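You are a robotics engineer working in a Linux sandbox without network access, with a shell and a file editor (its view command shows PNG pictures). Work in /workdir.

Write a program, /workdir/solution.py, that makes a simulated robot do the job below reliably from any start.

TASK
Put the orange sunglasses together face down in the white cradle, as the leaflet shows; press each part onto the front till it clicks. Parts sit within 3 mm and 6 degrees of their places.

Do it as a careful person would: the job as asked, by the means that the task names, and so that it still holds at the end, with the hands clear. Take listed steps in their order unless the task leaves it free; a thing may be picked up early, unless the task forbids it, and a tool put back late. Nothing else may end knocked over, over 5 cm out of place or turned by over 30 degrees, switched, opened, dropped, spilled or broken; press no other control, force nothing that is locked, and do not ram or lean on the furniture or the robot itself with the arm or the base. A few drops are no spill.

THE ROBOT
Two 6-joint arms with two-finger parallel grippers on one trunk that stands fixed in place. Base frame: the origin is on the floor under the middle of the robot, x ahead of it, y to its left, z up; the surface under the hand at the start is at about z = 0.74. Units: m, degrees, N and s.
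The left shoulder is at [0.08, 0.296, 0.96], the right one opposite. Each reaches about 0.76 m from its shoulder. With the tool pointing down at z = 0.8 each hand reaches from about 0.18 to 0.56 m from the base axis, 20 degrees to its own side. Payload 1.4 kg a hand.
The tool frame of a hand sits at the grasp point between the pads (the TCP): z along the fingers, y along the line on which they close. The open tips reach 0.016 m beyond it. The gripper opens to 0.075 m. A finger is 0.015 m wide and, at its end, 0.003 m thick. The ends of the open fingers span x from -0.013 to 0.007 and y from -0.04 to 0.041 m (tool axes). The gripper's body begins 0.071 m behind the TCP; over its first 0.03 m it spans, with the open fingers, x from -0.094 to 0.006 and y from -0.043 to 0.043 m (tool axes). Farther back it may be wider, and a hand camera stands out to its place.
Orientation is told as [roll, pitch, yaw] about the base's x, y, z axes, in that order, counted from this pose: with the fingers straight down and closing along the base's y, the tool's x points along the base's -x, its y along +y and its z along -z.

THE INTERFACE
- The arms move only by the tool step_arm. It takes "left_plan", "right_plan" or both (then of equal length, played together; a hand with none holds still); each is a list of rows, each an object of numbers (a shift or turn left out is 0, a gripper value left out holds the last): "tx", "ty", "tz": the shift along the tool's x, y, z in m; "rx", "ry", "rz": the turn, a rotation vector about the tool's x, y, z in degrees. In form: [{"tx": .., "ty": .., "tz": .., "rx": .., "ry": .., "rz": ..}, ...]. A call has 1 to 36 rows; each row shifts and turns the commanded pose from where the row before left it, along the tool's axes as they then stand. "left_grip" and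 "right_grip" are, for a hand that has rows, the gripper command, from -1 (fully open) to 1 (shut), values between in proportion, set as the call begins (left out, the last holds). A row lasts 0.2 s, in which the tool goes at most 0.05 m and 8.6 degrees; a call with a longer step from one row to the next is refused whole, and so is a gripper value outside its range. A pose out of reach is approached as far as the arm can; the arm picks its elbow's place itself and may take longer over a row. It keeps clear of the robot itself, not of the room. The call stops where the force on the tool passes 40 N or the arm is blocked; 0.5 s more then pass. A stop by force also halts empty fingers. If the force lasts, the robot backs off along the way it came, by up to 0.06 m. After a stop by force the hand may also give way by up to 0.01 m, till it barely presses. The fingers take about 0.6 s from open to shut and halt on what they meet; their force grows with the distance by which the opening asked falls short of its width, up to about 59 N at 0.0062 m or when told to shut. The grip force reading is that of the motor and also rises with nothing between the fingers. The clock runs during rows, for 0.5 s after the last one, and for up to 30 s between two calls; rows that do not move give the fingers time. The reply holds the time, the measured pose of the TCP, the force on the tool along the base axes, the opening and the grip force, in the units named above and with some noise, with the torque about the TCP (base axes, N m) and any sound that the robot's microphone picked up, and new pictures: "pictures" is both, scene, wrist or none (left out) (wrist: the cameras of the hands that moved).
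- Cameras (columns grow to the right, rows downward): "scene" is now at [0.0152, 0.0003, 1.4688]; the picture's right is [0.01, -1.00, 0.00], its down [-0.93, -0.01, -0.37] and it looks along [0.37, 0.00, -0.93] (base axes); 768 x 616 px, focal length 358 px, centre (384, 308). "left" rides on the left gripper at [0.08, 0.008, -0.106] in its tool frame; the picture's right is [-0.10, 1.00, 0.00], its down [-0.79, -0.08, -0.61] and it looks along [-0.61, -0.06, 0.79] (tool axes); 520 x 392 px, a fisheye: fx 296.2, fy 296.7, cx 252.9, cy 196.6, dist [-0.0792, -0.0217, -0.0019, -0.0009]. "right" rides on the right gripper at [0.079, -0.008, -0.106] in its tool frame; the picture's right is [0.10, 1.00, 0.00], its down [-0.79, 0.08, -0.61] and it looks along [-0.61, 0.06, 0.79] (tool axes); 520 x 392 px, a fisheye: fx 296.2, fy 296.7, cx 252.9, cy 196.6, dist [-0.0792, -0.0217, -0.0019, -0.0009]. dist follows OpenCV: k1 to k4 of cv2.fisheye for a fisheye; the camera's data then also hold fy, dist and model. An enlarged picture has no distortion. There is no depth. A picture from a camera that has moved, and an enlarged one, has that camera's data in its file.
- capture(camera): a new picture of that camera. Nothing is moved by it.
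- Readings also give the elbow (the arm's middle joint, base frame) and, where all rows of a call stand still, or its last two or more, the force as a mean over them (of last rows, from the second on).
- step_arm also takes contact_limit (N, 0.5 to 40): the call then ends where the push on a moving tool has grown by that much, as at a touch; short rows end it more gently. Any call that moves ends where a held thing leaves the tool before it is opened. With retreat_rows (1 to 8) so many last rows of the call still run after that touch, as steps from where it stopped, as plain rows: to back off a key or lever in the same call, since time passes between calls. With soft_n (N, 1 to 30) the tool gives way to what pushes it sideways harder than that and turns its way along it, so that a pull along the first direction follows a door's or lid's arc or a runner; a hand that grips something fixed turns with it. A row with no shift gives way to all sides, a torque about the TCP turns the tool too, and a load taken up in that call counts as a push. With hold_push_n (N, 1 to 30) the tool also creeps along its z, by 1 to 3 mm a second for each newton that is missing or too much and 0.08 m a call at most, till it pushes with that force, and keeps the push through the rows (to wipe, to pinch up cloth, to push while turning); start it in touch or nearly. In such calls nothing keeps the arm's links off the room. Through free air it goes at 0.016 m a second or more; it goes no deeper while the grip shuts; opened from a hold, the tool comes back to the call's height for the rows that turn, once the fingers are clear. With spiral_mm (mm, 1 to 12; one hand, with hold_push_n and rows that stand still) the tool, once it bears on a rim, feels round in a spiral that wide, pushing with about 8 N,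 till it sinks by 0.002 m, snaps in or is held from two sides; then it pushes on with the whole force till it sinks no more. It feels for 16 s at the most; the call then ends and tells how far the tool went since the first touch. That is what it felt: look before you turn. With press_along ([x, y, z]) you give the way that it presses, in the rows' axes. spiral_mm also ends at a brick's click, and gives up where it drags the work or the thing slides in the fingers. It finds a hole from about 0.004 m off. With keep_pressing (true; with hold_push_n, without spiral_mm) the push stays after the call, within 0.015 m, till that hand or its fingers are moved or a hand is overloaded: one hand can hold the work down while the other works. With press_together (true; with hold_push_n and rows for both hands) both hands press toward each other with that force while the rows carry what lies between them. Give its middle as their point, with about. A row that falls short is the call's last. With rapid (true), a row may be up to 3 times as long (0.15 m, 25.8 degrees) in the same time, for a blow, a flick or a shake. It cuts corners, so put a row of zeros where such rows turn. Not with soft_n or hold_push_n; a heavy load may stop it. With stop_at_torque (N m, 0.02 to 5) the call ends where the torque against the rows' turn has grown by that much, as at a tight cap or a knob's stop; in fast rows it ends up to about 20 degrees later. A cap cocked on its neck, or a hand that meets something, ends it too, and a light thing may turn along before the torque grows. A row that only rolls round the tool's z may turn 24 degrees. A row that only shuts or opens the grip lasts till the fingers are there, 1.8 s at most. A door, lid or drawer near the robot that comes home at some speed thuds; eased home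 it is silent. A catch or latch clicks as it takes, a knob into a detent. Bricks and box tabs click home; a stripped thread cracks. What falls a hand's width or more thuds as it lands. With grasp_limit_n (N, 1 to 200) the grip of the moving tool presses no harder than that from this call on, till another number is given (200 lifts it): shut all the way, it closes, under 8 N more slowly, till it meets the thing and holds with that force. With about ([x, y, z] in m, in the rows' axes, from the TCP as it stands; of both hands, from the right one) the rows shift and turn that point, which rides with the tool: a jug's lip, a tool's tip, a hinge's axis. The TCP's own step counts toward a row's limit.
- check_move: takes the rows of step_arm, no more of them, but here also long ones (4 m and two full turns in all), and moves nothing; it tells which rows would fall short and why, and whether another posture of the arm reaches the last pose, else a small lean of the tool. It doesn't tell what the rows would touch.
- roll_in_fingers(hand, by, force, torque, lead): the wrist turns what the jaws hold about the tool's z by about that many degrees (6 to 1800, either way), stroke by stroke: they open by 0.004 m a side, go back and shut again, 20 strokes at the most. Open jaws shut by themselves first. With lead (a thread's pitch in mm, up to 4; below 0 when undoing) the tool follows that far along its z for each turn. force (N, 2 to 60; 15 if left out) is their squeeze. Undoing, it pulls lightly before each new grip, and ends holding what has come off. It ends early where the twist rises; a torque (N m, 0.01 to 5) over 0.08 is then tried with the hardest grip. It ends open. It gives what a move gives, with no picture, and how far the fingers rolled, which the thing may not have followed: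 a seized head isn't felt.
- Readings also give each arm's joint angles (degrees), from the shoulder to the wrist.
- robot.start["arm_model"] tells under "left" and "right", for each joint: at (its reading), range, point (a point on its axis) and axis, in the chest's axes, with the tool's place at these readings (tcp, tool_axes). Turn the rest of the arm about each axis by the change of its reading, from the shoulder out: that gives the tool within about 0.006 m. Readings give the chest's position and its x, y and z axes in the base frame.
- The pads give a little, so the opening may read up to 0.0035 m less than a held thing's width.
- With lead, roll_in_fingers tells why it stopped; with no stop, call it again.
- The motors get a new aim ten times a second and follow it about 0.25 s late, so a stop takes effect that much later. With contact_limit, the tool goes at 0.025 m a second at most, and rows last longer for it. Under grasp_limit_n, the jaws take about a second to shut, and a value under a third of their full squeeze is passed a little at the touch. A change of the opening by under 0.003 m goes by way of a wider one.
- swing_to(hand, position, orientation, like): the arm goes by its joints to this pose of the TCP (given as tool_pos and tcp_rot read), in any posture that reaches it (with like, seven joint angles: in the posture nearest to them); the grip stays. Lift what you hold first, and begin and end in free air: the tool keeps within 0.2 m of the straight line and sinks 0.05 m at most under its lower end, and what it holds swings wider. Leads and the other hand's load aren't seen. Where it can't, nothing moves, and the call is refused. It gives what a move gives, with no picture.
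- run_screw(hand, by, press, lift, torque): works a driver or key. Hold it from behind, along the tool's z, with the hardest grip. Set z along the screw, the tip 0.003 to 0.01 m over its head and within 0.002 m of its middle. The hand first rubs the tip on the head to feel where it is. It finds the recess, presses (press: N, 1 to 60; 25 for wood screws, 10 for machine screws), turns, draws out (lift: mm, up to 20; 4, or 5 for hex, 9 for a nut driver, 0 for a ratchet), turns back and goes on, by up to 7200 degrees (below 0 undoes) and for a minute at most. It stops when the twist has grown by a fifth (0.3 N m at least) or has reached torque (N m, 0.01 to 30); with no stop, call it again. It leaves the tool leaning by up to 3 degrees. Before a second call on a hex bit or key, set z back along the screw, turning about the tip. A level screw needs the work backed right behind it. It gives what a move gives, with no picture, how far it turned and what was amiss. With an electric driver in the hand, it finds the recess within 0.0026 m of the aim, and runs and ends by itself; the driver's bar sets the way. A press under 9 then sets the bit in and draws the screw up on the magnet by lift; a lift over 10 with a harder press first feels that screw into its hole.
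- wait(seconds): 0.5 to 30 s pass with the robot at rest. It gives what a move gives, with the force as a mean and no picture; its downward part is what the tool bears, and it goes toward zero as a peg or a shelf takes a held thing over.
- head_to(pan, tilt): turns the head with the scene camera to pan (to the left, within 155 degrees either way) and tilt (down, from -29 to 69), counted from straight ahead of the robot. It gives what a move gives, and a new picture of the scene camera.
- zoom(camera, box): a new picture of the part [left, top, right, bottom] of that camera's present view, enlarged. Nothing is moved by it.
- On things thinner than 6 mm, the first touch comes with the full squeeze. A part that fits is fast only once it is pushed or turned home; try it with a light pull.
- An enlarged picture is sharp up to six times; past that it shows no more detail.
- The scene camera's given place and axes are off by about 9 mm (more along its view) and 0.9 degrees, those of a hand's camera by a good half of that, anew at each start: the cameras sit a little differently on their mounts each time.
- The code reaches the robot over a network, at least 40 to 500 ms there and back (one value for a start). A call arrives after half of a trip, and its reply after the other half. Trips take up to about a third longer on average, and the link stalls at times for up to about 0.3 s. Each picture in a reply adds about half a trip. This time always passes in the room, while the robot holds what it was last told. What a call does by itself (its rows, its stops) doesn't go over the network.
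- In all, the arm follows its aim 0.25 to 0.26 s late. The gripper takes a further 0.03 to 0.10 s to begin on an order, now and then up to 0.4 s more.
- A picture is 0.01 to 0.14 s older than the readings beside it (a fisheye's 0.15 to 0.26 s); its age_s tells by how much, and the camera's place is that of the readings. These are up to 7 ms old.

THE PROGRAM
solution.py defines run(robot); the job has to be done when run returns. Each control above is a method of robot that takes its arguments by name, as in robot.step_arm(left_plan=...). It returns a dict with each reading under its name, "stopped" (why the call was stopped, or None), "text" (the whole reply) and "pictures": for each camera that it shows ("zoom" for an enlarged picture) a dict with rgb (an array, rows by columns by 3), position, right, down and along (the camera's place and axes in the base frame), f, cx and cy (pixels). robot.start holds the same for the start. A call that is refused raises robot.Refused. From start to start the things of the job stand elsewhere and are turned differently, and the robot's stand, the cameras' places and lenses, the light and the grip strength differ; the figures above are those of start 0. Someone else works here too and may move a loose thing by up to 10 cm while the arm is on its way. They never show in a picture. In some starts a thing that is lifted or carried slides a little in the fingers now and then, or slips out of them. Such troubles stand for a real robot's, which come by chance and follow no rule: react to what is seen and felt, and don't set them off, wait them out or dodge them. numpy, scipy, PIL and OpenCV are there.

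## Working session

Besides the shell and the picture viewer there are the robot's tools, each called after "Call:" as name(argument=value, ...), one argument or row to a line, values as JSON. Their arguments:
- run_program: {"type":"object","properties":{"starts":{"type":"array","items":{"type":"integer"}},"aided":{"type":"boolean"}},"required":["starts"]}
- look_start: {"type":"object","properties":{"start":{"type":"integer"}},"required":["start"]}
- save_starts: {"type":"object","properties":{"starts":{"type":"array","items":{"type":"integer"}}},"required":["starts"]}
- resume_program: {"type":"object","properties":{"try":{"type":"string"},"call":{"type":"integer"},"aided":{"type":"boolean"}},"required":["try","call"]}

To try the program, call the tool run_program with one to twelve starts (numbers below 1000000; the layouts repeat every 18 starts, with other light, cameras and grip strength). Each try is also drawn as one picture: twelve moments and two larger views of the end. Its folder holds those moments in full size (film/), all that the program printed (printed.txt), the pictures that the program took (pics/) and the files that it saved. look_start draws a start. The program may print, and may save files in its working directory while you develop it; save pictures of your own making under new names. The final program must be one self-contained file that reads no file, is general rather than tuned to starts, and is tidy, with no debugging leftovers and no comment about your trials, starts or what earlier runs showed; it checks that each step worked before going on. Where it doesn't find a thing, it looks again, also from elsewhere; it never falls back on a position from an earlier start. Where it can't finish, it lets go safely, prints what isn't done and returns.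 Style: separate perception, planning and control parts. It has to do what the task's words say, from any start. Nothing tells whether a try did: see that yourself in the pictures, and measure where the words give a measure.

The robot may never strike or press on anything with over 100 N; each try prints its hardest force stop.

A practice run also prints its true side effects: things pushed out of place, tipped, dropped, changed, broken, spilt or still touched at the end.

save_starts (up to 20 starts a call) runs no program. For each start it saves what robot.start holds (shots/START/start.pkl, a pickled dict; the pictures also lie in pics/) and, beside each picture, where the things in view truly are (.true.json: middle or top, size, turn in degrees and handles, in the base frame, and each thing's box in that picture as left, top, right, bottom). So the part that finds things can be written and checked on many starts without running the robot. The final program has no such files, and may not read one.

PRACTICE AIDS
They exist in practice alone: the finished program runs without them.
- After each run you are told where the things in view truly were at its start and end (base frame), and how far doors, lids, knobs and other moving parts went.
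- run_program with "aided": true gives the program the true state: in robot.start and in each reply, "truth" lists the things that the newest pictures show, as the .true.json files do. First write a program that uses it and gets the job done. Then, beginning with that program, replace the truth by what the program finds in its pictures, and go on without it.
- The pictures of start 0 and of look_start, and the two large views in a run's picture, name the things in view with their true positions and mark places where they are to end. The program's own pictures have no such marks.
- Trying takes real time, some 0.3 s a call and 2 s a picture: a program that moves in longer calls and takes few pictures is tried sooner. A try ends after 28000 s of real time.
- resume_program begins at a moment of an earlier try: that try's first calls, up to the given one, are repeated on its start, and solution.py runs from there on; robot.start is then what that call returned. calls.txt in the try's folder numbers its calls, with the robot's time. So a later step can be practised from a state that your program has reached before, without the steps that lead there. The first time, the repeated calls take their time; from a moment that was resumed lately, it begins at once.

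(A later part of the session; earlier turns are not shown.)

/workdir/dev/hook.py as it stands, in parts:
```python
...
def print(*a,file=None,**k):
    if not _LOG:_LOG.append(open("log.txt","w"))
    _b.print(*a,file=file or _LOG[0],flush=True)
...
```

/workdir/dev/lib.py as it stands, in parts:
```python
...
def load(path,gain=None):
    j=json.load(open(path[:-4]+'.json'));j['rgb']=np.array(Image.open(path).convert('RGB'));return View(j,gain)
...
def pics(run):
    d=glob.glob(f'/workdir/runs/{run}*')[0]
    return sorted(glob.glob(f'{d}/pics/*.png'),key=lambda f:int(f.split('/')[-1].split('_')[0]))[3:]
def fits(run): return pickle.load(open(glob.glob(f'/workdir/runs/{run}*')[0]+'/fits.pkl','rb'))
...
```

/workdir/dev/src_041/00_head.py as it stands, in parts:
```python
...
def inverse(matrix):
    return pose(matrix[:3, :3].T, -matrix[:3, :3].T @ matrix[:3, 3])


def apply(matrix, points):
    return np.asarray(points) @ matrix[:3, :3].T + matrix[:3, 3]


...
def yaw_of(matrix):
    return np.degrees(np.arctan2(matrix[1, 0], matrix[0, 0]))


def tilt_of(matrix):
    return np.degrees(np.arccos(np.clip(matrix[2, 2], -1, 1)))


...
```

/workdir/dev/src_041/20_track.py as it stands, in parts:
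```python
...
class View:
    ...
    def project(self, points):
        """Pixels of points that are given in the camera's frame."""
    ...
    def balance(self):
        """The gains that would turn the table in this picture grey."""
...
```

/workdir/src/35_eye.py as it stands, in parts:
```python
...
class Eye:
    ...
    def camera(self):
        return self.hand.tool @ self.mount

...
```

```bash
cd /workdir && cat dev/x_drop.py dev/hook.py; sed -n 1,80p dev/fits.py
```

```text
# ---- experiment: parts are let fall while they are carried
DROPS = {"front": 2, "lens": 2, "nose pad": 1, "brow bar": 1}
_rng = np.random.default_rng()
_play, _grasp = Hand.play, Handling.grasp
def _g(self, place):
    _grasp(self, place)
    h = self.hand; h.drop_at = None
    if DROPS.get(self.kind.name, 0) > 0:
        DROPS[self.kind.name] -= 1
        h.calls = 0
        h.drop_at = (int(_rng.choice([0, 1, 1, 1, 1, 2])), _rng.uniform(0.15, 1.0))
Handling.grasp = _g
def _p(self, rows, opening=None, **o):
    if self.load and getattr(self, 'drop_at', None):
        call, part = self.drop_at
        self.calls += 1
        if self.calls > call:
            self.drop_at = None
            _play(self, rows[:max(2, int(part * (len(rows) - 2)))], opening, **o)
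            note('DROP', self.load.kind.name, call, round(part, 2), pw(self.tool @ self.load.place))
            _play(self, [STILL] * 2, self.load.width + 0.005)
            try: _play(self, [STILL] * 6, 0.0)
            finally:
                for t in self.robot.capture(camera='scene').get('truth', []):
                    if t['name'] in ('frame front', 'sun lens', 'nose pad', 'brow bar'): note('  lies', t['name'], t['centre'], t['yaw'], t['tilt'])
            return
    _play(self, rows, opening, **o)
Hand.play = _p
MOST_FAILURES = 5
_find = Bench.find_loose
def _f(self, kind, failures):
    try: return _find(self, kind, failures)
    except Trouble:
        if kind in (PAD, BAR): raise KeyError
        raise
Bench.find_loose = _f
def _do(self):
    bench = self.bench
    bench.survey()
    for step in STEPS[:5]:
        try:
            self.carry_out(step)
            bench.work.done.append(step)
        except KeyError: note('GAVE UP', step.name)
    bench.recentre(bench.busy or bench.hands[0])
    bench.park()
Job.do = _do

# ---------------------------------------------------------------- development only
import pickle as _pk, time as _tm, traceback as _tb
from PIL import Image as _Im
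_FITS=[];_N=[0];_T0=[0]
def tw(M): return np.round(to_twist(M)*[1e3,1e3,1e3,57.3,57.3,57.3],1)
def pw(M): return f"({M[0,3]*1e3:.1f},{M[1,3]*1e3:.1f},{M[2,3]*1e3:.1f} yaw {yaw_of(M):.1f} tilt {tilt_of(M):.1f})"
class _Proxy:
    def __init__(s,r): s._r=r;s.start=r.start;s.Refused=r.Refused;s.truth=r.start.get('truth');s.log=open('trace.txt','w')
    def __getattr__(s,n):
        f=getattr(s._r,n)
        def g(**k):
            r=f(**k);_N[0]+=1
            for c,p in (r.get('pictures') or {}).items(): p['tag']=f'p{_T0[0]}';_T0[0]+=1
            if r.get('truth'): s.truth=r['truth']
            if n not in('zoom','capture','head_to','check_move'):
                sd='left' if 'left_plan' in k else 'right'
                extra=[l for l in r['text'].split('\n') if not l.startswith(('left_','right_','time_s','chest','head','truth','left joints','right joints'))]
                print(_N[0],n,sd,{a:(len(b) if a.endswith('plan') else np.round(b,2).tolist()) for a,b in k.items()},'t',r['time_s'],r.get(sd+'_tool_pos'),r.get(sd+'_ft_force'),r.get(sd+'_opening'),r.get(sd+'_grip_force'),r['stopped'],extra,file=s.log,flush=True)
            return r
        return g
_vi=View.__init__
def _vinit(s,p,*a): _vi(s,p,*a);s.gain=a[0] if a else None;s.tag=p.get('tag','000')
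View.__init__=_vinit
_refine=refine;_acquire=acquire;_depth=[0]
def _record(sights,fit,prior,slack):
    ims=[]
    for v in {id(x[1]):x[1] for x in sights}.values():
        im=np.clip(v.rgb,0,255).astype(np.uint8).copy()
        for sh,vv,h in sights:
            if vv is v:
                px,_=v.project_edges(*sh.contour_points(fit.place,sh.contour(v,fit.place,h)))
                for u in px: cv2.circle(im,tuple(np.round(u*8).astype(int)),6,(0,255,255),-1,cv2.LINE_AA,3)
        cv2.putText(im,f'{len(_FITS)} {v.tag} {fit.support:.2f} {fit.count} {np.round(getattr(fit,"swells",np.zeros(1))*1e3,2)}',(4,24),0,.8,(255,255,0),2);ims.append(im)
    w=sum(i.shape[1] for i in ims);out=np.zeros((max(i.shape[0] for i in ims),w,3),np.uint8);x=0
    for i in ims: out[:i.shape[0],x:x+i.shape[1]]=i;x+=i.shape[1]
    _Im.fromarray(out).save(f'fit_{len(_FITS):03d}.jpg',quality=88)
    _FITS.append(dict(tags=[x[1].tag for x in sights],tones=[x[0].tone for x in sights],gain=[x[1].gain for x in sights],place=fit.place,prior=prior,slack=slack,swells=getattr(fit,"swells",None),support=fit.support,count=fit.count,hidden=[None if x[2] is None else np.packbits(x[2]>0) for x in sights]))
def refine(sights,place,prior,slack,*a,**k):
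    f=_refine(sights,place,prior,slack,*a,**k)
    if not _depth[0]:_record(sights,f,prior,slack)
    return f
def acquire(sights,place,span,yaws,slack,*a,**k):
    _depth[0]+=1
    try: f=_acquire(sights,place,span,yaws,slack,*a,**k)
    finally:_depth[0]-=1
    _record(sights,f,place,slack);return f
_run=run
def run(robot):
    try: _run(_Proxy(robot))
    except Exception: print(_tb.format_exc());_b.print(_tb.format_exc()[-200:])
    finally: _pk.dump(_FITS,open('fits.pkl','wb'))
    if robot.start.get('truth'):
        for t in robot.head_to(pan=0,tilt=57)['truth']:
            if t['name'] in('frame front','sun lens','nose pad','brow bar','temple arm'): print('END',t['name'],t['centre'],t['yaw'],t['tilt'])
import builtins as _b
_LOG=[]
def print(*a,file=None,**k):
    if not _LOG:_LOG.append(open("log.txt","w"))
    _b.print(*a,file=file or _LOG[0],flush=True)
def note(*a):
    if a[0] is None: a[1].swells=a[2];return
    print(f'[{_N[0]} f{len(_FITS)-1} p{_T0[0]-1}]',*a)
import sys,glob
from PIL import Image
d=glob.glob(f'/workdir/runs/{sys.argv[1]}*')[0];h=int(sys.argv[2]);W=1560
ims=[Image.open(f'{d}/fit_{int(a):03d}.jpg' if a.isdigit() else sorted(glob.glob(f'{d}/pics/*.png'),key=lambda f:int(f.split('/')[-1].split('_')[0]))[3:][int(a[1:])]).convert('RGB') for a in sys.argv[3:]]
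ims=[i.resize((i.width*h//i.height,h),Image.LANCZOS) for i in ims]
x=y=0;pos=[]
for i in ims:
    if x+i.width>W:x=0;y+=h
    pos.append((x,y));x+=i.width
o=Image.new('RGB',(max(p[0]+i.width for p,i in zip(pos,ims)),y+h))
for p,i in zip(pos,ims):o.paste(i,p)
o.save('/workdir/pics/t1.png')
```

```bash
cd /workdir && grep -n "" runs/042_start2017/log.txt | sed -n '/lies sun lens \[0.224/,$p' | cut -c1-220 | head -90
```

```text
88:[152 f65 p64]   lies sun lens [0.224, -0.081, 0.748] 44.0 166
89:[152 f65 p64]   lies sun lens [0.222, 0.087, 0.766] -97.0 0
90:[152 f65 p64]   lies nose pad [0.359, -0.325, 0.746] 134.0 0
91:[152 f65 p64]   lies brow bar [0.247, -0.066, 0.746] -56.0 0
92:[152 f65 p64] TROUBLE the lens slipped out of the fingers
93:[158 f66 p66] found ['(217.4,84.3,740.0 yaw 85.3 tilt 0.0)']
94:[158 f66 p66] == right lens right lean 0 heading 90 cost 30 False
95:[160 f67 p67] locate 1.0 160 (207.7,93.1,762.7 yaw -95.6 tilt 0.3)
96:[160 f67 p67] seen [  5.9  -3.2 -28.7  -0.4   0.1  -1.9]
97:[161 f67 p67] TROUBLE the right hand fell short
98:[167 f68 p69] found ['(217.4,84.3,740.0 yaw 85.2 tilt 0.0)']
99:[167 f68 p69] == right lens right lean 0 heading 90 cost 30 False
100:[169 f69 p70] locate 1.0 160 (208.0,93.2,763.3 yaw -95.6 tilt 0.4)
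101:[169 f69 p70] seen [  9.3  -7.5 -24.6   0.4   0.2  -1.7]
102:[170 f69 p70] TROUBLE the right hand fell short
103:[176 f70 p72] found ['(210.8,90.8,740.0 yaw 85.2 tilt 0.0)']
104:[176 f70 p72] == right lens right lean -10 heading 0 cost 75 (288.0,-208.0,740.0 yaw 0.0 tilt 0.0)
105:[178 f71 p73] locate 1.0 160 (204.8,92.9,763.3 yaw -95.2 tilt 0.1)
106:[178 f71 p73] seen [ -7.1  -4.4 -22.3   0.7  -1.   -1.6]
107:[181 f72 p74] locate 0.98 156 (205.0,92.5,764.9 yaw -95.3 tilt 0.2)
108:[181 f72 p74] seen [  2.4   0.  -11.9   0.3  -0.2  -0. ]
109:[183 f73 p75] locate 0.96 154 (204.7,92.1,765.2 yaw -95.4 tilt 0.3)
110:[183 f73 p75] seen [-0.2  0.3 -0.4 -0.3  0.   0. ]
111:[186 f74 p76] load 0.92 1.0 0.0509 [-1.   0.2  0.  -0.   0.1  0.1] [-0.  -0.   0.9  0.1 -0.1 -0.1]
112:[191 f74 p76] land 3.7 [-4.1, 2.7, 16.4]
113:[194 f74 p76] == right lens right lean 0 heading 90 cost 0 False
114:[196 f75 p77] locate 1.0 160 (286.4,-207.7,738.6 yaw -179.9 tilt 0.2)
115:[196 f75 p77] seen [ -1.   -2.1 -48.2   0.3   0.1  -0.7]
116:[198 f76 p78] locate 1.0 160 (285.6,-207.2,739.0 yaw -179.5 tilt 0.2)
117:[198 f76 p78] seen [ -1.    1.  -15.6  -0.    0.    0.9]
118:[200 f77 p79] locate 0.99 159 (285.5,-207.5,739.2 yaw -179.6 tilt 0.1)
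119:[200 f77 p79] seen [-0.6  1.   0.1 -0.1  0.2  0.4]
120:[203 f78 p80] load 1.0 0.6 0.0399 [ 0.3 -0.4 -0.2 -0.   0.   0.3] [-0.2  0.   0.3 -0.1  0.3  0.2]
121:[205 f79 p81] load 0.97 0.3 0.0399 [-0.2 -0.   0.2  0.3 -1.   0.2] [-0.4 -0.   0.4  0.2 -0.8  0.4]
122:[208 f87 p83] look [-1.4 -0.2 14.1 -0.2 -0.2  0.6] 0.91 [ 0.8  1.3 -0.4  0.1 -0.5 -0.2] 0.99 0.79 [-0.4  0.2  0.3] 2.4 
123:[210 f91 p84] look [ 0.2 -1.3  4.   0.3 -0.3 -0.1] 0.95 [ 0.4  0.5  0.2 -0.1 -0.4 -0.1] 0.99 0.87 [-0.2  0.3  0.5] 0.7 
124:[212 f95 p85] look [ 0.2  0.8  4.8 -0.2  0.5 -0.1] 0.92 [-0.1  0.  -0.4 -0.  -0.5 -0. ] 0.98 0.86 [-0.   0.3  0.4] 1.5 
125:[214 f99 p86] look [-0.2 -0.3  4.3 -0.1  0.1  0.1] 0.93 [ 0.4  0.3 -0.1 -0.  -0.3 -0.1] 0.98 0.87 [0.2 0.3 0.4] 1.3 
126:[215 f99 p86] down 1.9 [-3.3, -1.8, 6.7] clicks 0 elbow 100.2
127:[222 f103 p87] finger 1.0 [-0.5, 1.1, 4.2] 1
128:[226 f108 p89] locate 0.72 116 (341.7,-79.1,763.8 yaw -88.5 tilt 0.2)
129:[226 f108 p89] home 0.8
130:[229 f108 p90] found []
131:[230 f108 p91] found []
132:[231 f108 p92] found []
133:[232 f108 p93] found []
134:[233 f108 p94] found []
135:[233 f108 p94] TROUBLE no lens is to be seen
136:[234 f108 p95] found []
137:[235 f108 p96] found []
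138:[236 f108 p97] found []
139:[237 f108 p98] found []
140:[238 f108 p99] found []
141:[238 f108 p99] TROUBLE no lens is to be seen
142:[239 f108 p100] found []
143:[240 f108 p101] found []
144:[241 f108 p102] found []
145:[242 f108 p103] found []
146:[243 f108 p104] found []
147:[243 f108 p104] TROUBLE no lens is to be seen
148:[244 f108 p105] found []
149:[245 f108 p106] found []
150:[246 f108 p107] found []
151:[247 f108 p108] found []
152:[248 f108 p109] found []
153:[248 f108 p109] TROUBLE no lens is to be seen
154:[249 f108 p110] found []
155:[250 f108 p111] found []
156:[251 f108 p112] found []
157:[252 f108 p113] found []
158:[253 f108 p114] found []
159:[253 f108 p114] TROUBLE no lens is to be seen
160:Traceback (most recent call last):
161:  File "solution.py", line 2288, in run
162:    try: _run(_Proxy(robot))
163:         ~~~~^^^^^^^^^^^^^^^
164:  File "solution.py", line 2190, in run
165:    Job(robot).do()
166:    ~~~~~~~~~~~~~^^
167:  File "solution.py", line 2233, in _do
168:    self.carry_out(step)
169:    ~~~~~~~~~~~~~~^^^^^^
170:  File "solution.py", line 2148, in carry_out
171:    source = self.bench.find_loose(step.kind, failures)
172:  File "solution.py", line 2223, in _f
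173:    try: return _find(self, kind, failures)
174:                ~~~~~^^^^^^^^^^^^^^^^^^^^^^
175:  File "solution.py", line 1782, in find_loose
176:    raise Trouble(f"no {kind.name} is to be seen")
177:<run_path>.Trouble: no lens is to be seen
```

```bash
cd /workdir && sed -n '/lies sun lens \[0.458/,$p' runs/042_start2018/log.txt | cut -c1-220 | head -60; echo; sed -n '/left lens left/,$p' runs/042_start2019/log.txt | cut -c1-260 | head -90
```

```text
[131 f61 p57]   lies sun lens [0.458, 0.017, 0.771] -100.0 15
[131 f61 p57]   lies sun lens [0.324, 0.145, 0.766] -73.0 0
[131 f61 p57]   lies nose pad [0.314, -0.27, 0.746] -41.0 0
[131 f61 p57]   lies brow bar [0.466, -0.303, 0.746] -3.0 0
[131 f61 p57] TROUBLE the lens slipped out of the fingers
[138 f67 p60] found ['(315.7,137.0,764.0 yaw -73.6 tilt 0.0)', '(462.6,6.3,752.2 yaw 174.0 tilt 26.2)']
[138 f67 p60] TROUBLE the lens is out of reach
[141 f73 p63] found ['(319.4,131.2,764.0 yaw -73.6 tilt 0.0)', '(466.2,-0.5,752.2 yaw 172.6 tilt 26.3)']
[141 f73 p63] TROUBLE the lens is out of reach
[144 f79 p66] found ['(319.4,131.2,764.0 yaw -73.7 tilt 0.0)', '(466.2,-0.5,752.2 yaw 172.5 tilt 26.3)']
[144 f79 p66] TROUBLE the lens is out of reach
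[147 f85 p69] found ['(313.1,143.6,764.0 yaw 106.4 tilt 0.0)', '(459.5,14.2,752.2 yaw 175.8 tilt 25.7)']
[147 f85 p69] == right lens left lean 25 heading -90 cost 25 False
[149 f90 p70] locate 0.73 111 (442.8,10.0,796.8 yaw -15.7 tilt 31.5)
[149 f90 p70] seen [-17.7  11.8   2.   -8.5  -5.3  -6.6]
[153 f91 p71] locate 0.71 113 (440.6,14.1,803.2 yaw -18.4 tilt 33.1)
[153 f91 p71] seen [-0.5 -5.5 -6.5 -2.1 -1.1 -1.4]
[155 f92 p72] locate 0.72 115 (441.3,16.9,802.3 yaw -17.1 tilt 34.2)
[155 f92 p72] seen [-0.5 -2.9 -1.  -1.6 -0.   2.2]
[157 f93 p73] locate 0.72 116 (440.4,17.3,801.1 yaw -17.6 tilt 34.6)
[157 f93 p73] seen [-2.1 -2.1 -4.4 -0.1 -1.  -0.2]
[159 f94 p74] locate 0.73 117 (439.9,17.3,800.2 yaw -18.2 tilt 34.1)
[159 f94 p74] seen [ 0.5  0.7  1.5 -1.1  1.  -0.4]
[160 f94 p74] TROUBLE the fingers missed the lens
Traceback (most recent call last):
  File "solution.py", line 2288, in run
    try: _run(_Proxy(robot))
         ~~~~^^^^^^^^^^^^^^^
  File "solution.py", line 2190, in run
    Job(robot).do()
    ~~~~~~~~~~~~~^^
  File "solution.py", line 2233, in _do
    self.carry_out(step)
    ~~~~~~~~~~~~~~^^^^^^
  File "solution.py", line 2151, in carry_out
    handling.pick()
    ~~~~~~~~~~~~~^^
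  File "solution.py", line 1885, in pick
    self.grasp(self.straddle())
    ~~~~~~~~~~^^^^^^^^^^^^^^^^^
  File "solution.py", line 2197, in _g
    _grasp(self, place)
    ~~~~~~^^^^^^^^^^^^^
  File "solution.py", line 1869, in grasp
    raise Trouble(f"the fingers missed the {self.kind.name}")
<run_path>.Trouble: the fingers missed the lens

END frame front [0.459, 0.0, 0.769] -90.0 0
END sun lens [0.458, 0.017, 0.771] -100.0 15
END sun lens [0.324, 0.145, 0.766] -73.0 0
END nose pad [0.314, -0.27, 0.746] -41.0 0
END brow bar [0.466, -0.303, 0.746] -3.0 0
END temple arm [0.536, -0.155, 0.82] -97.0 0
END temple arm [0.529, -0.214, 0.82] -97.0 0

[199 f129 p85] == left lens left lean 0 heading -90 cost 0 False
[201 f130 p86] locate 0.91 146 (383.6,150.2,746.1 yaw -138.6 tilt 15.6)
[201 f130 p86] seen [ -2.7  -2.5 -49.   -0.1  -1.3  -0.9]
[204 f131 p87] locate 0.96 148 (383.5,148.9,744.5 yaw -138.1 tilt 17.0)
[204 f131 p87] seen [  0.3  -6.7 -15.1  -1.1   1.8  -0.2]
[206 f132 p88] locate 0.91 128 (383.2,149.1,743.9 yaw -138.3 tilt 17.2)
[206 f132 p88] seen [ 0.  -1.3 -2.4 -0.1  0.2 -0.1]
[208 f133 p89] locate 0.95 131 (383.3,149.1,743.7 yaw -138.1 tilt 17.2)
[208 f133 p89] seen [-0.8 -1.  -2.5  0.2  0.2  0. ]
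[210 f134 p90] locate 0.94 128 (383.4,149.2,743.8 yaw -138.2 tilt 17.2)
[210 f134 p90] seen [ 0.5  1.  -3.2  0.   0.   0.1]
[211 f134 p90] TROUBLE the left hand was stopped: stopped in row 1 (left hand): the held thing left the tool; the commanded pose is now the measured one
[217 f135 p92] found ['(372.8,156.1,740.0 yaw 54.3 tilt 0.0)']
[217 f135 p92] == left lens left lean 0 heading 90 cost 3 False
[219 f136 p93] locate 0.9 144 (373.4,157.3,738.7 yaw 54.6 tilt 0.0)
[219 f136 p93] seen [  0.3   4.1 -51.1  -0.1   0.2  -1. ]
[221 f137 p94] locate 0.92 148 (374.1,157.7,738.9 yaw 54.2 tilt 0.3)
[221 f137 p94] seen [ -0.    0.5 -15.4  -0.4   0.3  -0.1]
[223 f138 p95] locate 0.92 147 (373.2,158.3,736.8 yaw 54.5 tilt 0.4)
[223 f138 p95] seen [ 0.3 -1.1 -8.2  0.8  0.7  0.3]
[225 f139 p96] locate 0.93 149 (372.0,159.3,735.0 yaw 54.3 tilt 0.3)
[225 f139 p96] seen [-0.2 -0.8 -8.6  0.4 -0.  -0.3]
[227 f140 p97] locate 0.91 145 (371.3,159.5,733.5 yaw 54.2 tilt 0.3)
[227 f140 p97] seen [ 0.7  1.1 -8.8  0.4 -0.1 -0.1]
[228 f140 p97] TROUBLE the fingers missed the lens
[234 f141 p99] found ['(396.9,146.7,740.0 yaw 60.2 tilt 0.0)']
[234 f141 p99] == left lens left lean 0 heading 90 cost 33 False
[236 f146 p100] locate 0.92 118 (396.4,146.9,738.2 yaw 61.2 tilt 2.8)
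[236 f146 p100] seen [  1.7   1.3 -49.1  -2.9  -0.2   0.2]
[241 f147 p101] locate 0.97 120 (396.7,147.8,737.1 yaw 60.6 tilt 0.2)
[241 f147 p101] seen [ -1.5   0.4 -25.    2.4   0.1  -0.8]
[242 f147 p101] TROUBLE the left hand was stopped: stopped in row 14 (left hand): the force on the tool passed its limit at 46 N (the readings are from after the stop); the commanded pose is now the measured one
[248 f148 p103] found ['(396.9,146.6,740.0 yaw 60.2 tilt 0.0)']
[248 f148 p103] == left lens left lean 25 heading 180 cost 45 (348.0,8.0,740.0 yaw 0.0 tilt 0.0)
[250 f149 p104] locate 0.99 158 (396.4,145.1,737.6 yaw 60.9 tilt 0.4)
[250 f149 p104] seen [ -2.6   5.  -49.8  -0.1   0.6   0.5]
[253 f150 p105] locate 0.98 157 (396.8,145.6,737.3 yaw 60.8 tilt 0.5)
[253 f150 p105] seen [ -7.3  -0.9 -14.2  -0.3   0.2  -0.4]
[255 f151 p106] locate 0.84 134 (396.1,144.8,736.8 yaw 60.6 tilt 0.4)
[255 f151 p106] seen [ 2.8 -0.1 -1.7  0.4  0.3  0.1]
[257 f152 p107] locate 0.89 142 (396.7,146.5,736.1 yaw 61.0 tilt 0.4)
[257 f152 p107] seen [ 0.  -1.5 -2.7 -0.3  0.7  0.2]
[259 f153 p108] locate 0.84 134 (396.8,146.2,735.5 yaw 60.9 tilt 0.4)
[259 f153 p108] seen [ 2.5 -0.2 -1.3 -0.4  0.5 -0.1]
[260 f153 p108] TROUBLE the left hand was stopped: stopped in row 1 (left hand): the force on the tool passed its limit at 40 N (the readings are from after the stop); the commanded pose is now the measured one
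[266 f154 p110] found ['(394.8,145.1,740.0 yaw -119.9 tilt 0.0)']
[266 f154 p110] == left lens left lean 25 heading 0 cost 39 (340.0,28.0,740.0 yaw 150.0 tilt 0.0)
[268 f155 p111] locate 0.99 159 (396.6,145.7,737.9 yaw -119.0 tilt 0.3)
[268 f155 p111] seen [  6.7   0.2 -46.4  -0.1   1.3   1.8]
[270 f156 p112] locate 0.96 154 (396.8,145.8,737.2 yaw -119.0 tilt 0.4)
[270 f156 p112] seen [ -7.1  -0.8 -14.5  -0.1   0.   -0.7]
[272 f157 p113] locate 0.85 136 (396.3,144.6,736.7 yaw -119.4 tilt 0.5)
[272 f157 p113] seen [ 2.2 -0.9 -1.4 -0.3  0.4 -0.5]
[274 f158 p114] locate 0.84 135 (396.7,145.6,736.4 yaw -119.2 tilt 0.4)
[274 f158 p114] seen [ 2.1 -0.5 -2.   0.1  0.4  0.2]
[275 f158 p114] TROUBLE the left hand was stopped: stopped in row 15 (left hand): the force on the tool passed its limit at 51 N (the readings are from after the stop); the commanded pose is now the measured one
Traceback (most recent call last):
  File "solution.py", line 2288, in run
    try: _run(_Proxy(robot))
         ~~~~^^^^^^^^^^^^^^^
  File "solution.py", line 2190, in run
    Job(robot).do()
    ~~~~~~~~~~~~~^^
  File "solution.py", line 2233, in _do
    self.carry_out(step)
    ~~~~~~~~~~~~~~^^^^^^
  File "solution.py", line 2151, in carry_out
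    handling.pick()
    ~~~~~~~~~~~~~^^
  File "solution.py", line 1885, in pick
    self.grasp(self.straddle())
               ~~~~~~~~~~~~~^^
  File "solution.py", line 1859, in straddle
    self.close_in(place @ grip.tool)
    ~~~~~~~~~~~~~^^^^^^^^^^^^^^^^^^^
  File "solution.py", line 1844, in close_in
    self.hand.swoop(goal, *((self.grip.reach, -goal[:3, 2], 0.008) if self.kind is TEMPLE else (0.028,)))
    ~~~~~~~~~~~~~~~^^^^^^^^^^^^^^^^^^^^^^^^^^^^^^^^^^^^^^^^^^^^^^^^^^^^^^^^^^^^^^^^^^^^^^^^^^^^^^^^^^^^^^
  File "solution.py", line 1562, in swoop
    self.play(rows_between(start, out, 0.012) + rows_between(out, aside, 0.02) + [STILL]
    ~~~~~~~~~^^^^^^^^^^^^^^^^^^^^^^^^^^^^^^^^^^^^^^^^^^^^^^^^^^^^^^^^^^^^^^^^^^^^^^^^^^^
  File "solution.py", line 2218, in _p
    _play(self, rows, opening, **o)
    ~~~~~^^^^^^^^^^^^^^^^^^^^^^^^^^
  File "solution.py", line 1542, in play
    raise Trouble(f"the {self.side} hand was stopped: {self.reply['stopped']}")
```

```bash
cd /workdir && python3 dev/fits.py 042_start2019 390 p86 p88 p90 p92 p93 p97 p99 p100 p101 p103 p106 p108
```

```text
(no output)
```

View /workdir/pics/t1.png

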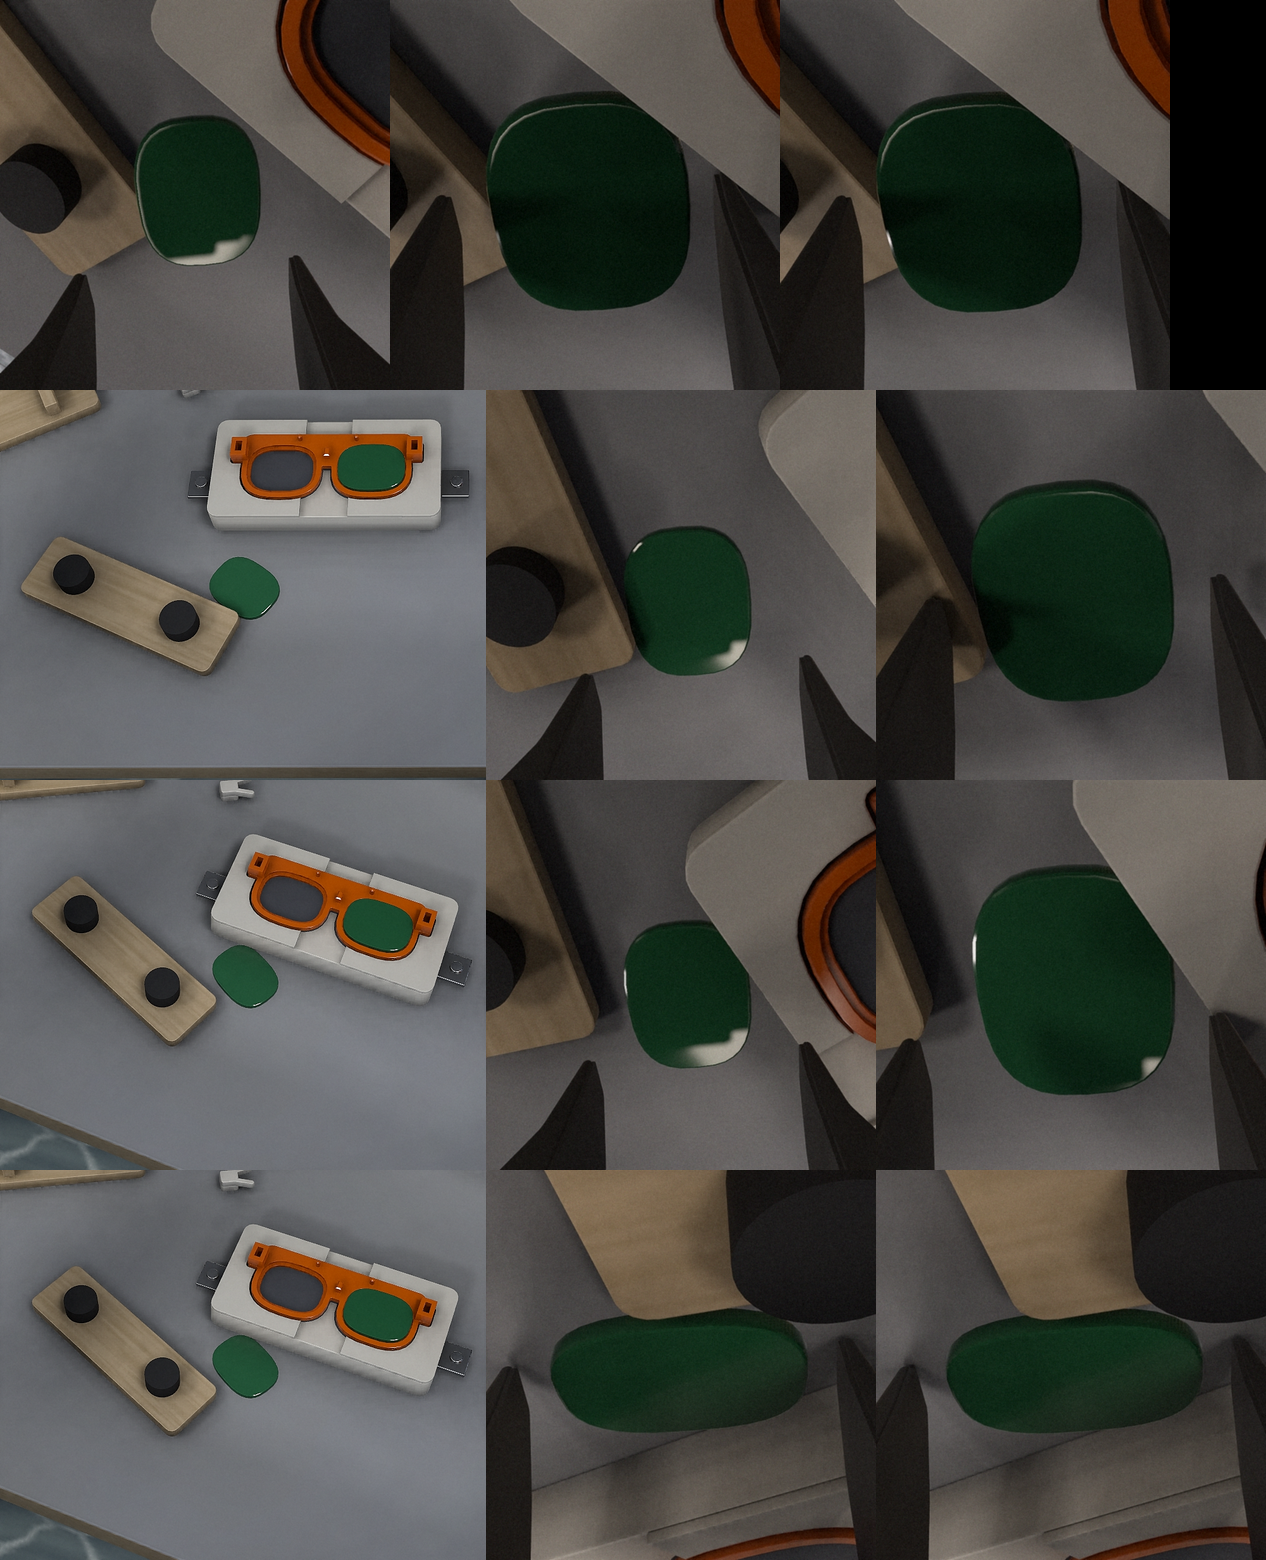

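```bash
cd /workdir && python3 dev/fits.py 042_start2018 390 p59 p60 66 67 p69 p70 90 p71 p72 p74 94 && cp pics/t1.png pics/t2.png && python3 dev/fits.py 042_start2017 520 p65 p90 p91 p92
```

```text
(no output)
```

View /workdir/pics/t2.png

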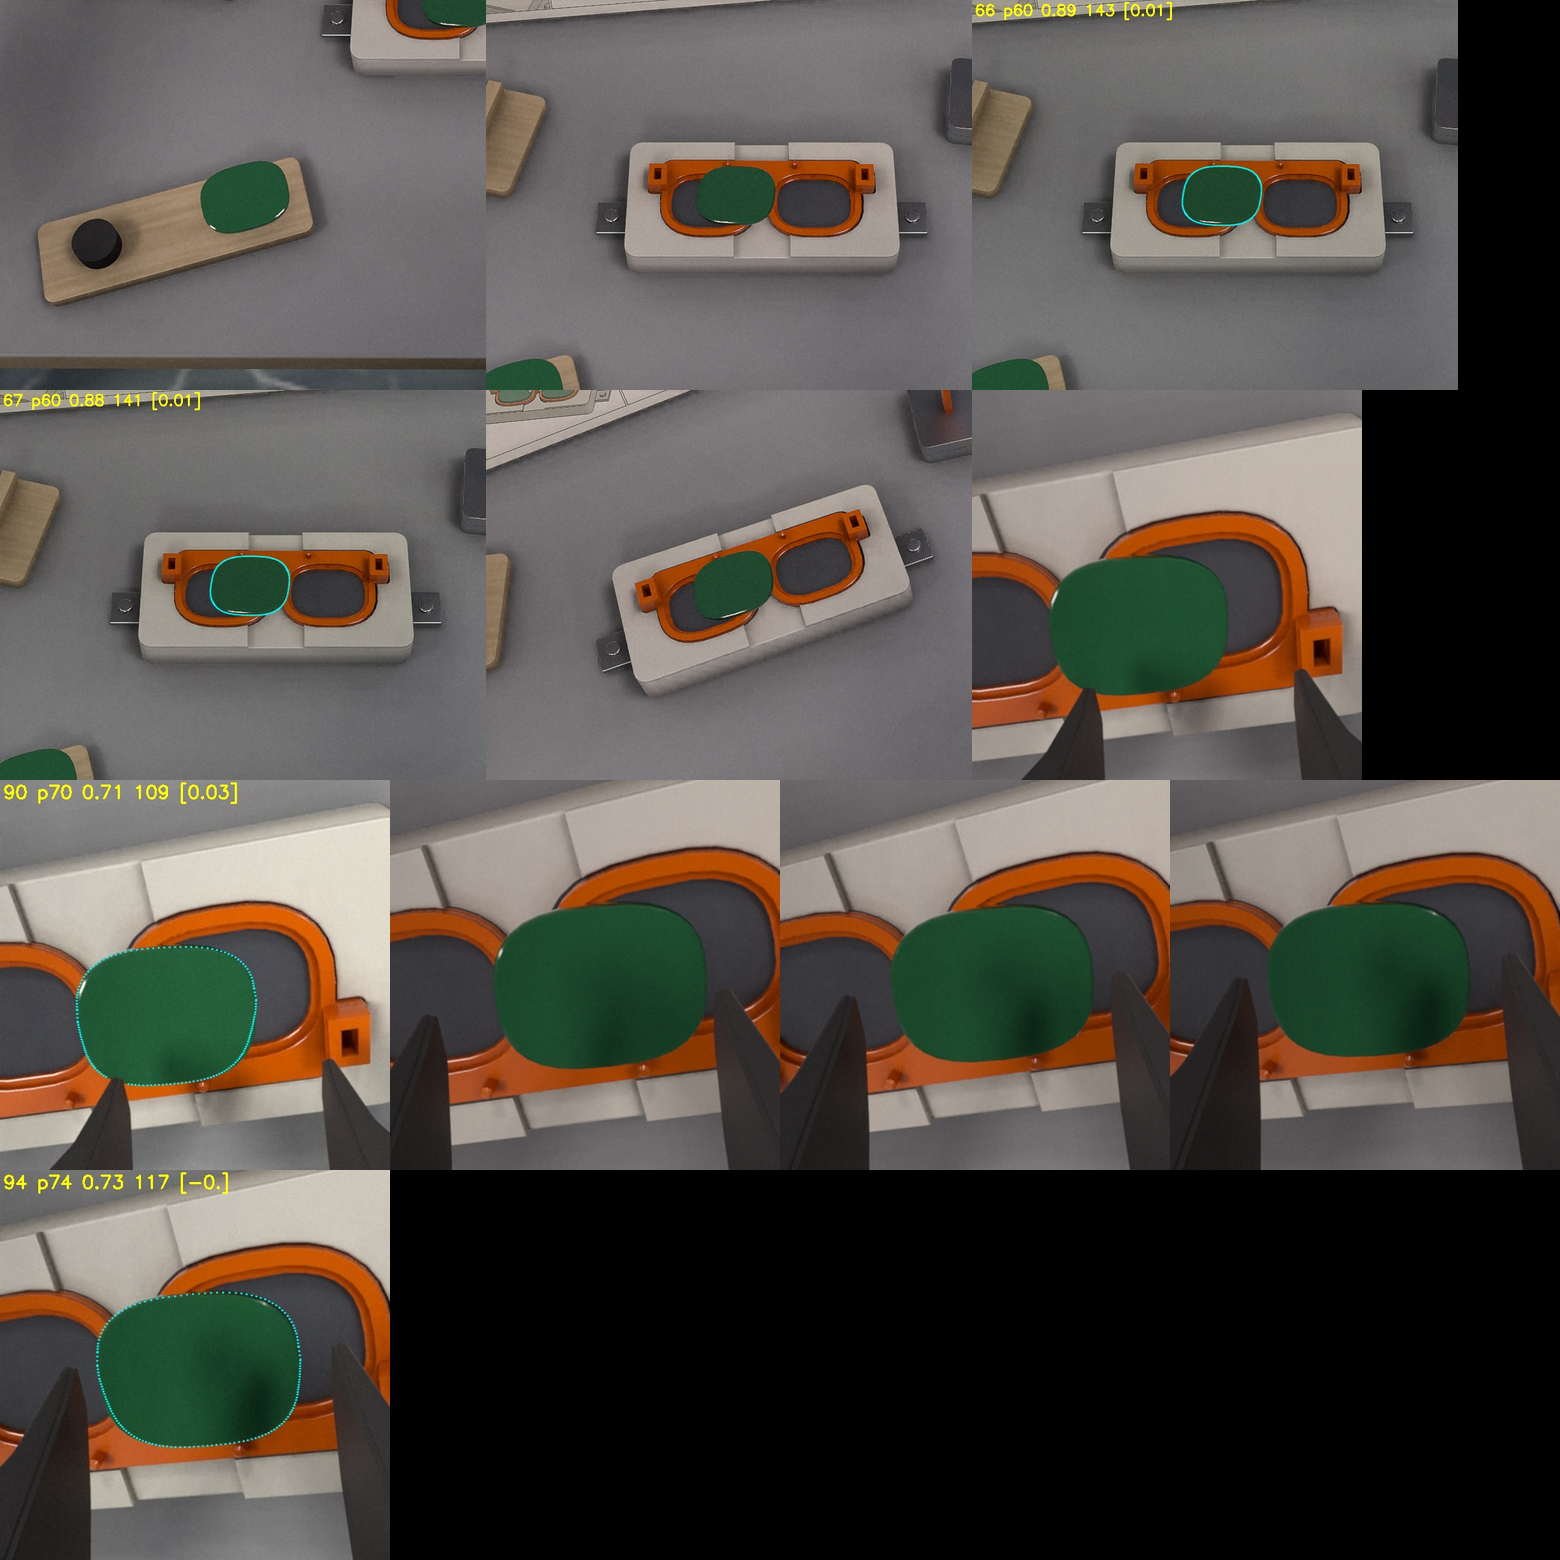

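View /workdir/pics/t1.png

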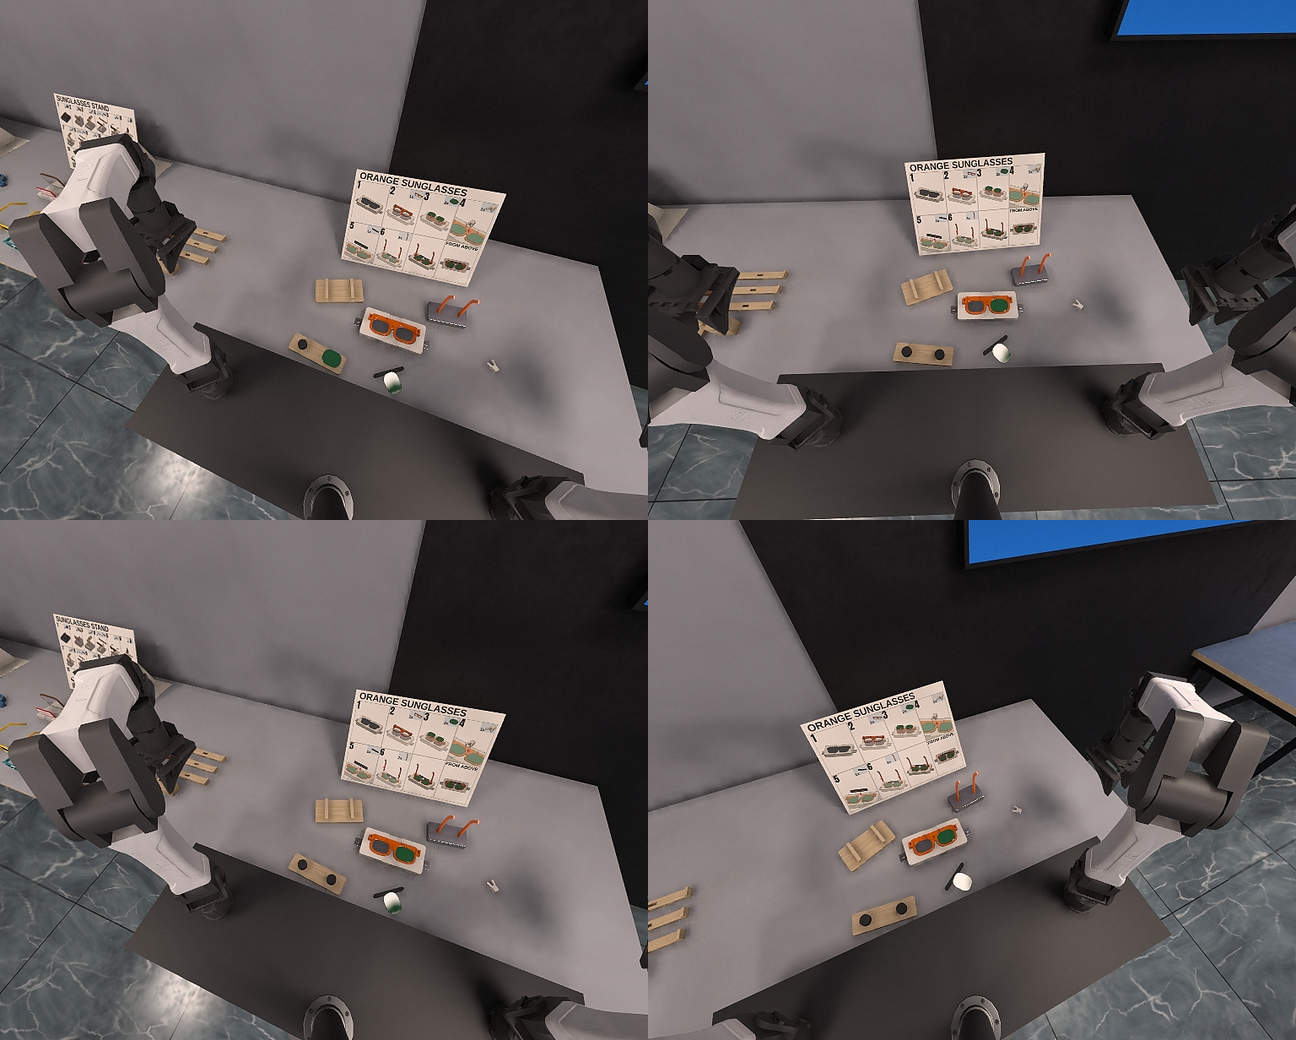

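```bash
cd /workdir && cat dev/lib.py; python3 - <<'E'
exec(open('/workdir/dev/lib.py').read())
F=fits('042_start2018')
P=pics('042_start2018')
for i in list(range(62,68))+list(range(86,91)):
    f=F[i]; v=load(P[int(f['tags'][0][1:])],f['gain'][0])
    w=v.camera@f['place']
    print(i,f['tags'],round(f['support'],2),f['count'],np.round(w[:3,3]*1e3),round(yaw_of(w)),round(tilt_of(w),1), 'prior',round(yaw_of(v.camera@f['prior'])),round(tilt_of(v.camera@f['prior'])))
P=pics('042_start2017')
for i in (65,90,91,92):
    v=load(P[i],None)
    px=v.project(apply(inverse(v.camera),[0.224,-0.081,0.748])); x,y=np.round(px).astype(int)
    print(i,px,v.rgb[y-12:y+13:4,x-8:x+9:8].astype(int).tolist())
    px=v.project(apply(inverse(v.camera),[0.33,-0.11,0.764])); x,y=np.round(px).astype(int); print('cradle',v.rgb[y,x], v.balance())
E
```

```text
import sys,pickle,json,glob,os
for f in sorted(glob.glob('/workdir/src/[0-8]*.py')): exec(compile(open(f).read(),f,'exec'))
from PIL import Image
sys.path.insert(0,'/workdir/dev');from sheet import sheet
def flat(c,yaw): return shift(*c)@turn('z',yaw)
def load(path,gain=None):
    j=json.load(open(path[:-4]+'.json'));j['rgb']=np.array(Image.open(path).convert('RGB'));return View(j,gain)
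def overlay(view,shape,place,hidden=None,im=None,col=(0,255,255),up=1):
    if im is None: im=cv2.resize(np.clip(view.rgb,0,255).astype(np.uint8),None,fx=up,fy=up,interpolation=cv2.INTER_CUBIC)
    ch=shape.contour(view,place,hidden);px,_=view.project_edges(*shape.contour_points(place,ch))
    for u in (px+.5)*up-.5: cv2.circle(im,tuple(np.round(u*8).astype(int)),5,col,-1,cv2.LINE_AA,3)
    return im
def truth(s): return json.load(open(glob.glob(f'/workdir/shots/{s}/pics/*scene.true.json')[0]))['things']
def start(s): return pickle.load(open(f'/workdir/shots/{s}/start.pkl','rb'))
def tw(M): return np.round(to_twist(M)*[1e3,1e3,1e3,57.3,57.3,57.3],1)
def pics(run):
    d=glob.glob(f'/workdir/runs/{run}*')[0]
    return sorted(glob.glob(f'{d}/pics/*.png'),key=lambda f:int(f.split('/')[-1].split('_')[0]))[3:]
def fits(run): return pickle.load(open(glob.glob(f'/workdir/runs/{run}*')[0]+'/fits.pkl','rb'))
def mask_of(f,i,v): return None if f['hidden'][i] is None else np.unpackbits(f['hidden'][i])[:v.size[0]*v.size[1]].reshape(v.size[::-1])
def note(*a):
    if a[0] is None: a[1].swells=a[2]
62 ['p59'] 0.94 151 [311. 135. 776.] -74 0.3 prior 110 0
63 ['p60'] 0.57 91 [450.   6. 776.] -90 0.1 prior 89 0
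64 ['p60'] 0.92 148 [370.   5. 907.] 174 26.2 prior 89 16
65 ['p60'] 0.88 140 [445.   6. 782.] 80 14.5 prior 89 16
66 ['p60'] 0.89 143 [444.   6. 783.] -100 14.7 prior 89 16
67 ['p60'] 0.88 141 [445.   6. 782.] 81 14.3 prior 89 16
86 ['p70'] 0.41 62 [477.  -7. 751.] -8 19.8 prior -1 25
87 ['p70'] 0.73 111 [450.  12. 796.] -13 30.9 prior -1 27
88 ['p70'] 0.73 111 [450.  12. 796.] -7 31.1 prior -1 31
89 ['p70'] 0.65 99 [452.  12. 797.] -11 35.5 prior -3 41
90 ['p70'] 0.71 109 [450.  12. 796.] -13 30.9 prior 0 9
65 [465.39755499 449.98060093] [[[120, 112, 113], [40, 35, 34], [43, 40, 39]], [[17, 14, 8], [252, 243, 232], [94, 87, 87]], [[250, 239, 227], [247, 232, 219], [103, 96, 94]], [[248, 234, 222], [213, 202, 187], [131, 127, 118]], [[237, 227, 214], [142, 142, 124], [129, 135, 119]], [[27, 23, 15], [54, 74, 54], [41, 66, 45]], [[97, 90, 91], [28, 57, 35], [99, 109, 94]]]
cradle [182. 164. 153.] [0.9853926 1.0629421 1.0701599]
90 [419.23645493 412.71444748] [[[112, 103, 103], [38, 35, 34], [106, 98, 99]], [[131, 124, 123], [28, 25, 23], [107, 100, 100]], [[137, 134, 126], [253, 242, 230], [111, 102, 103]], [[253, 241, 229], [249, 234, 221], [110, 105, 102]], [[253, 241, 228], [239, 225, 211], [96, 105, 88]], [[255, 255, 255], [222, 211, 196], [60, 78, 58]], [[103, 96, 95], [192, 184, 168], [117, 121, 109]]]
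cradle [212. 185. 170.] [0.9730771 1.0495766 1.0570531]
91 [465.27712037 450.24284831] [[[111, 105, 103], [36, 33, 31], [38, 34, 34]], [[22, 19, 13], [255, 251, 240], [97, 90, 89]], [[253, 240, 229], [249, 234, 221], [103, 97, 95]], [[250, 236, 224], [218, 207, 191], [118, 113, 104]], [[231, 221, 208], [148, 148, 131], [126, 131, 115]], [[57, 53, 45], [60, 80, 59], [42, 67, 46]], [[96, 89, 89], [33, 63, 40], [87, 100, 84]]]
cradle [199. 173. 159.] [0.98737884 1.0652033  1.0727618 ]
92 [372.06957879 421.4796437 ] [[[113, 104, 105], [40, 36, 36], [113, 105, 106]], [[113, 106, 105], [109, 104, 103], [115, 107, 108]], [[32, 27, 25], [74, 68, 64], [115, 107, 108]], [[255, 255, 255], [255, 241, 229], [101, 92, 89]], [[253, 243, 231], [254, 242, 230], [221, 210, 194]], [[253, 241, 229], [255, 241, 230], [210, 198, 184]], [[254, 247, 237], [254, 239, 228], [212, 200, 185]]]
cradle [185. 166. 154.] [0.9721238 1.0488507 1.0556551]
```

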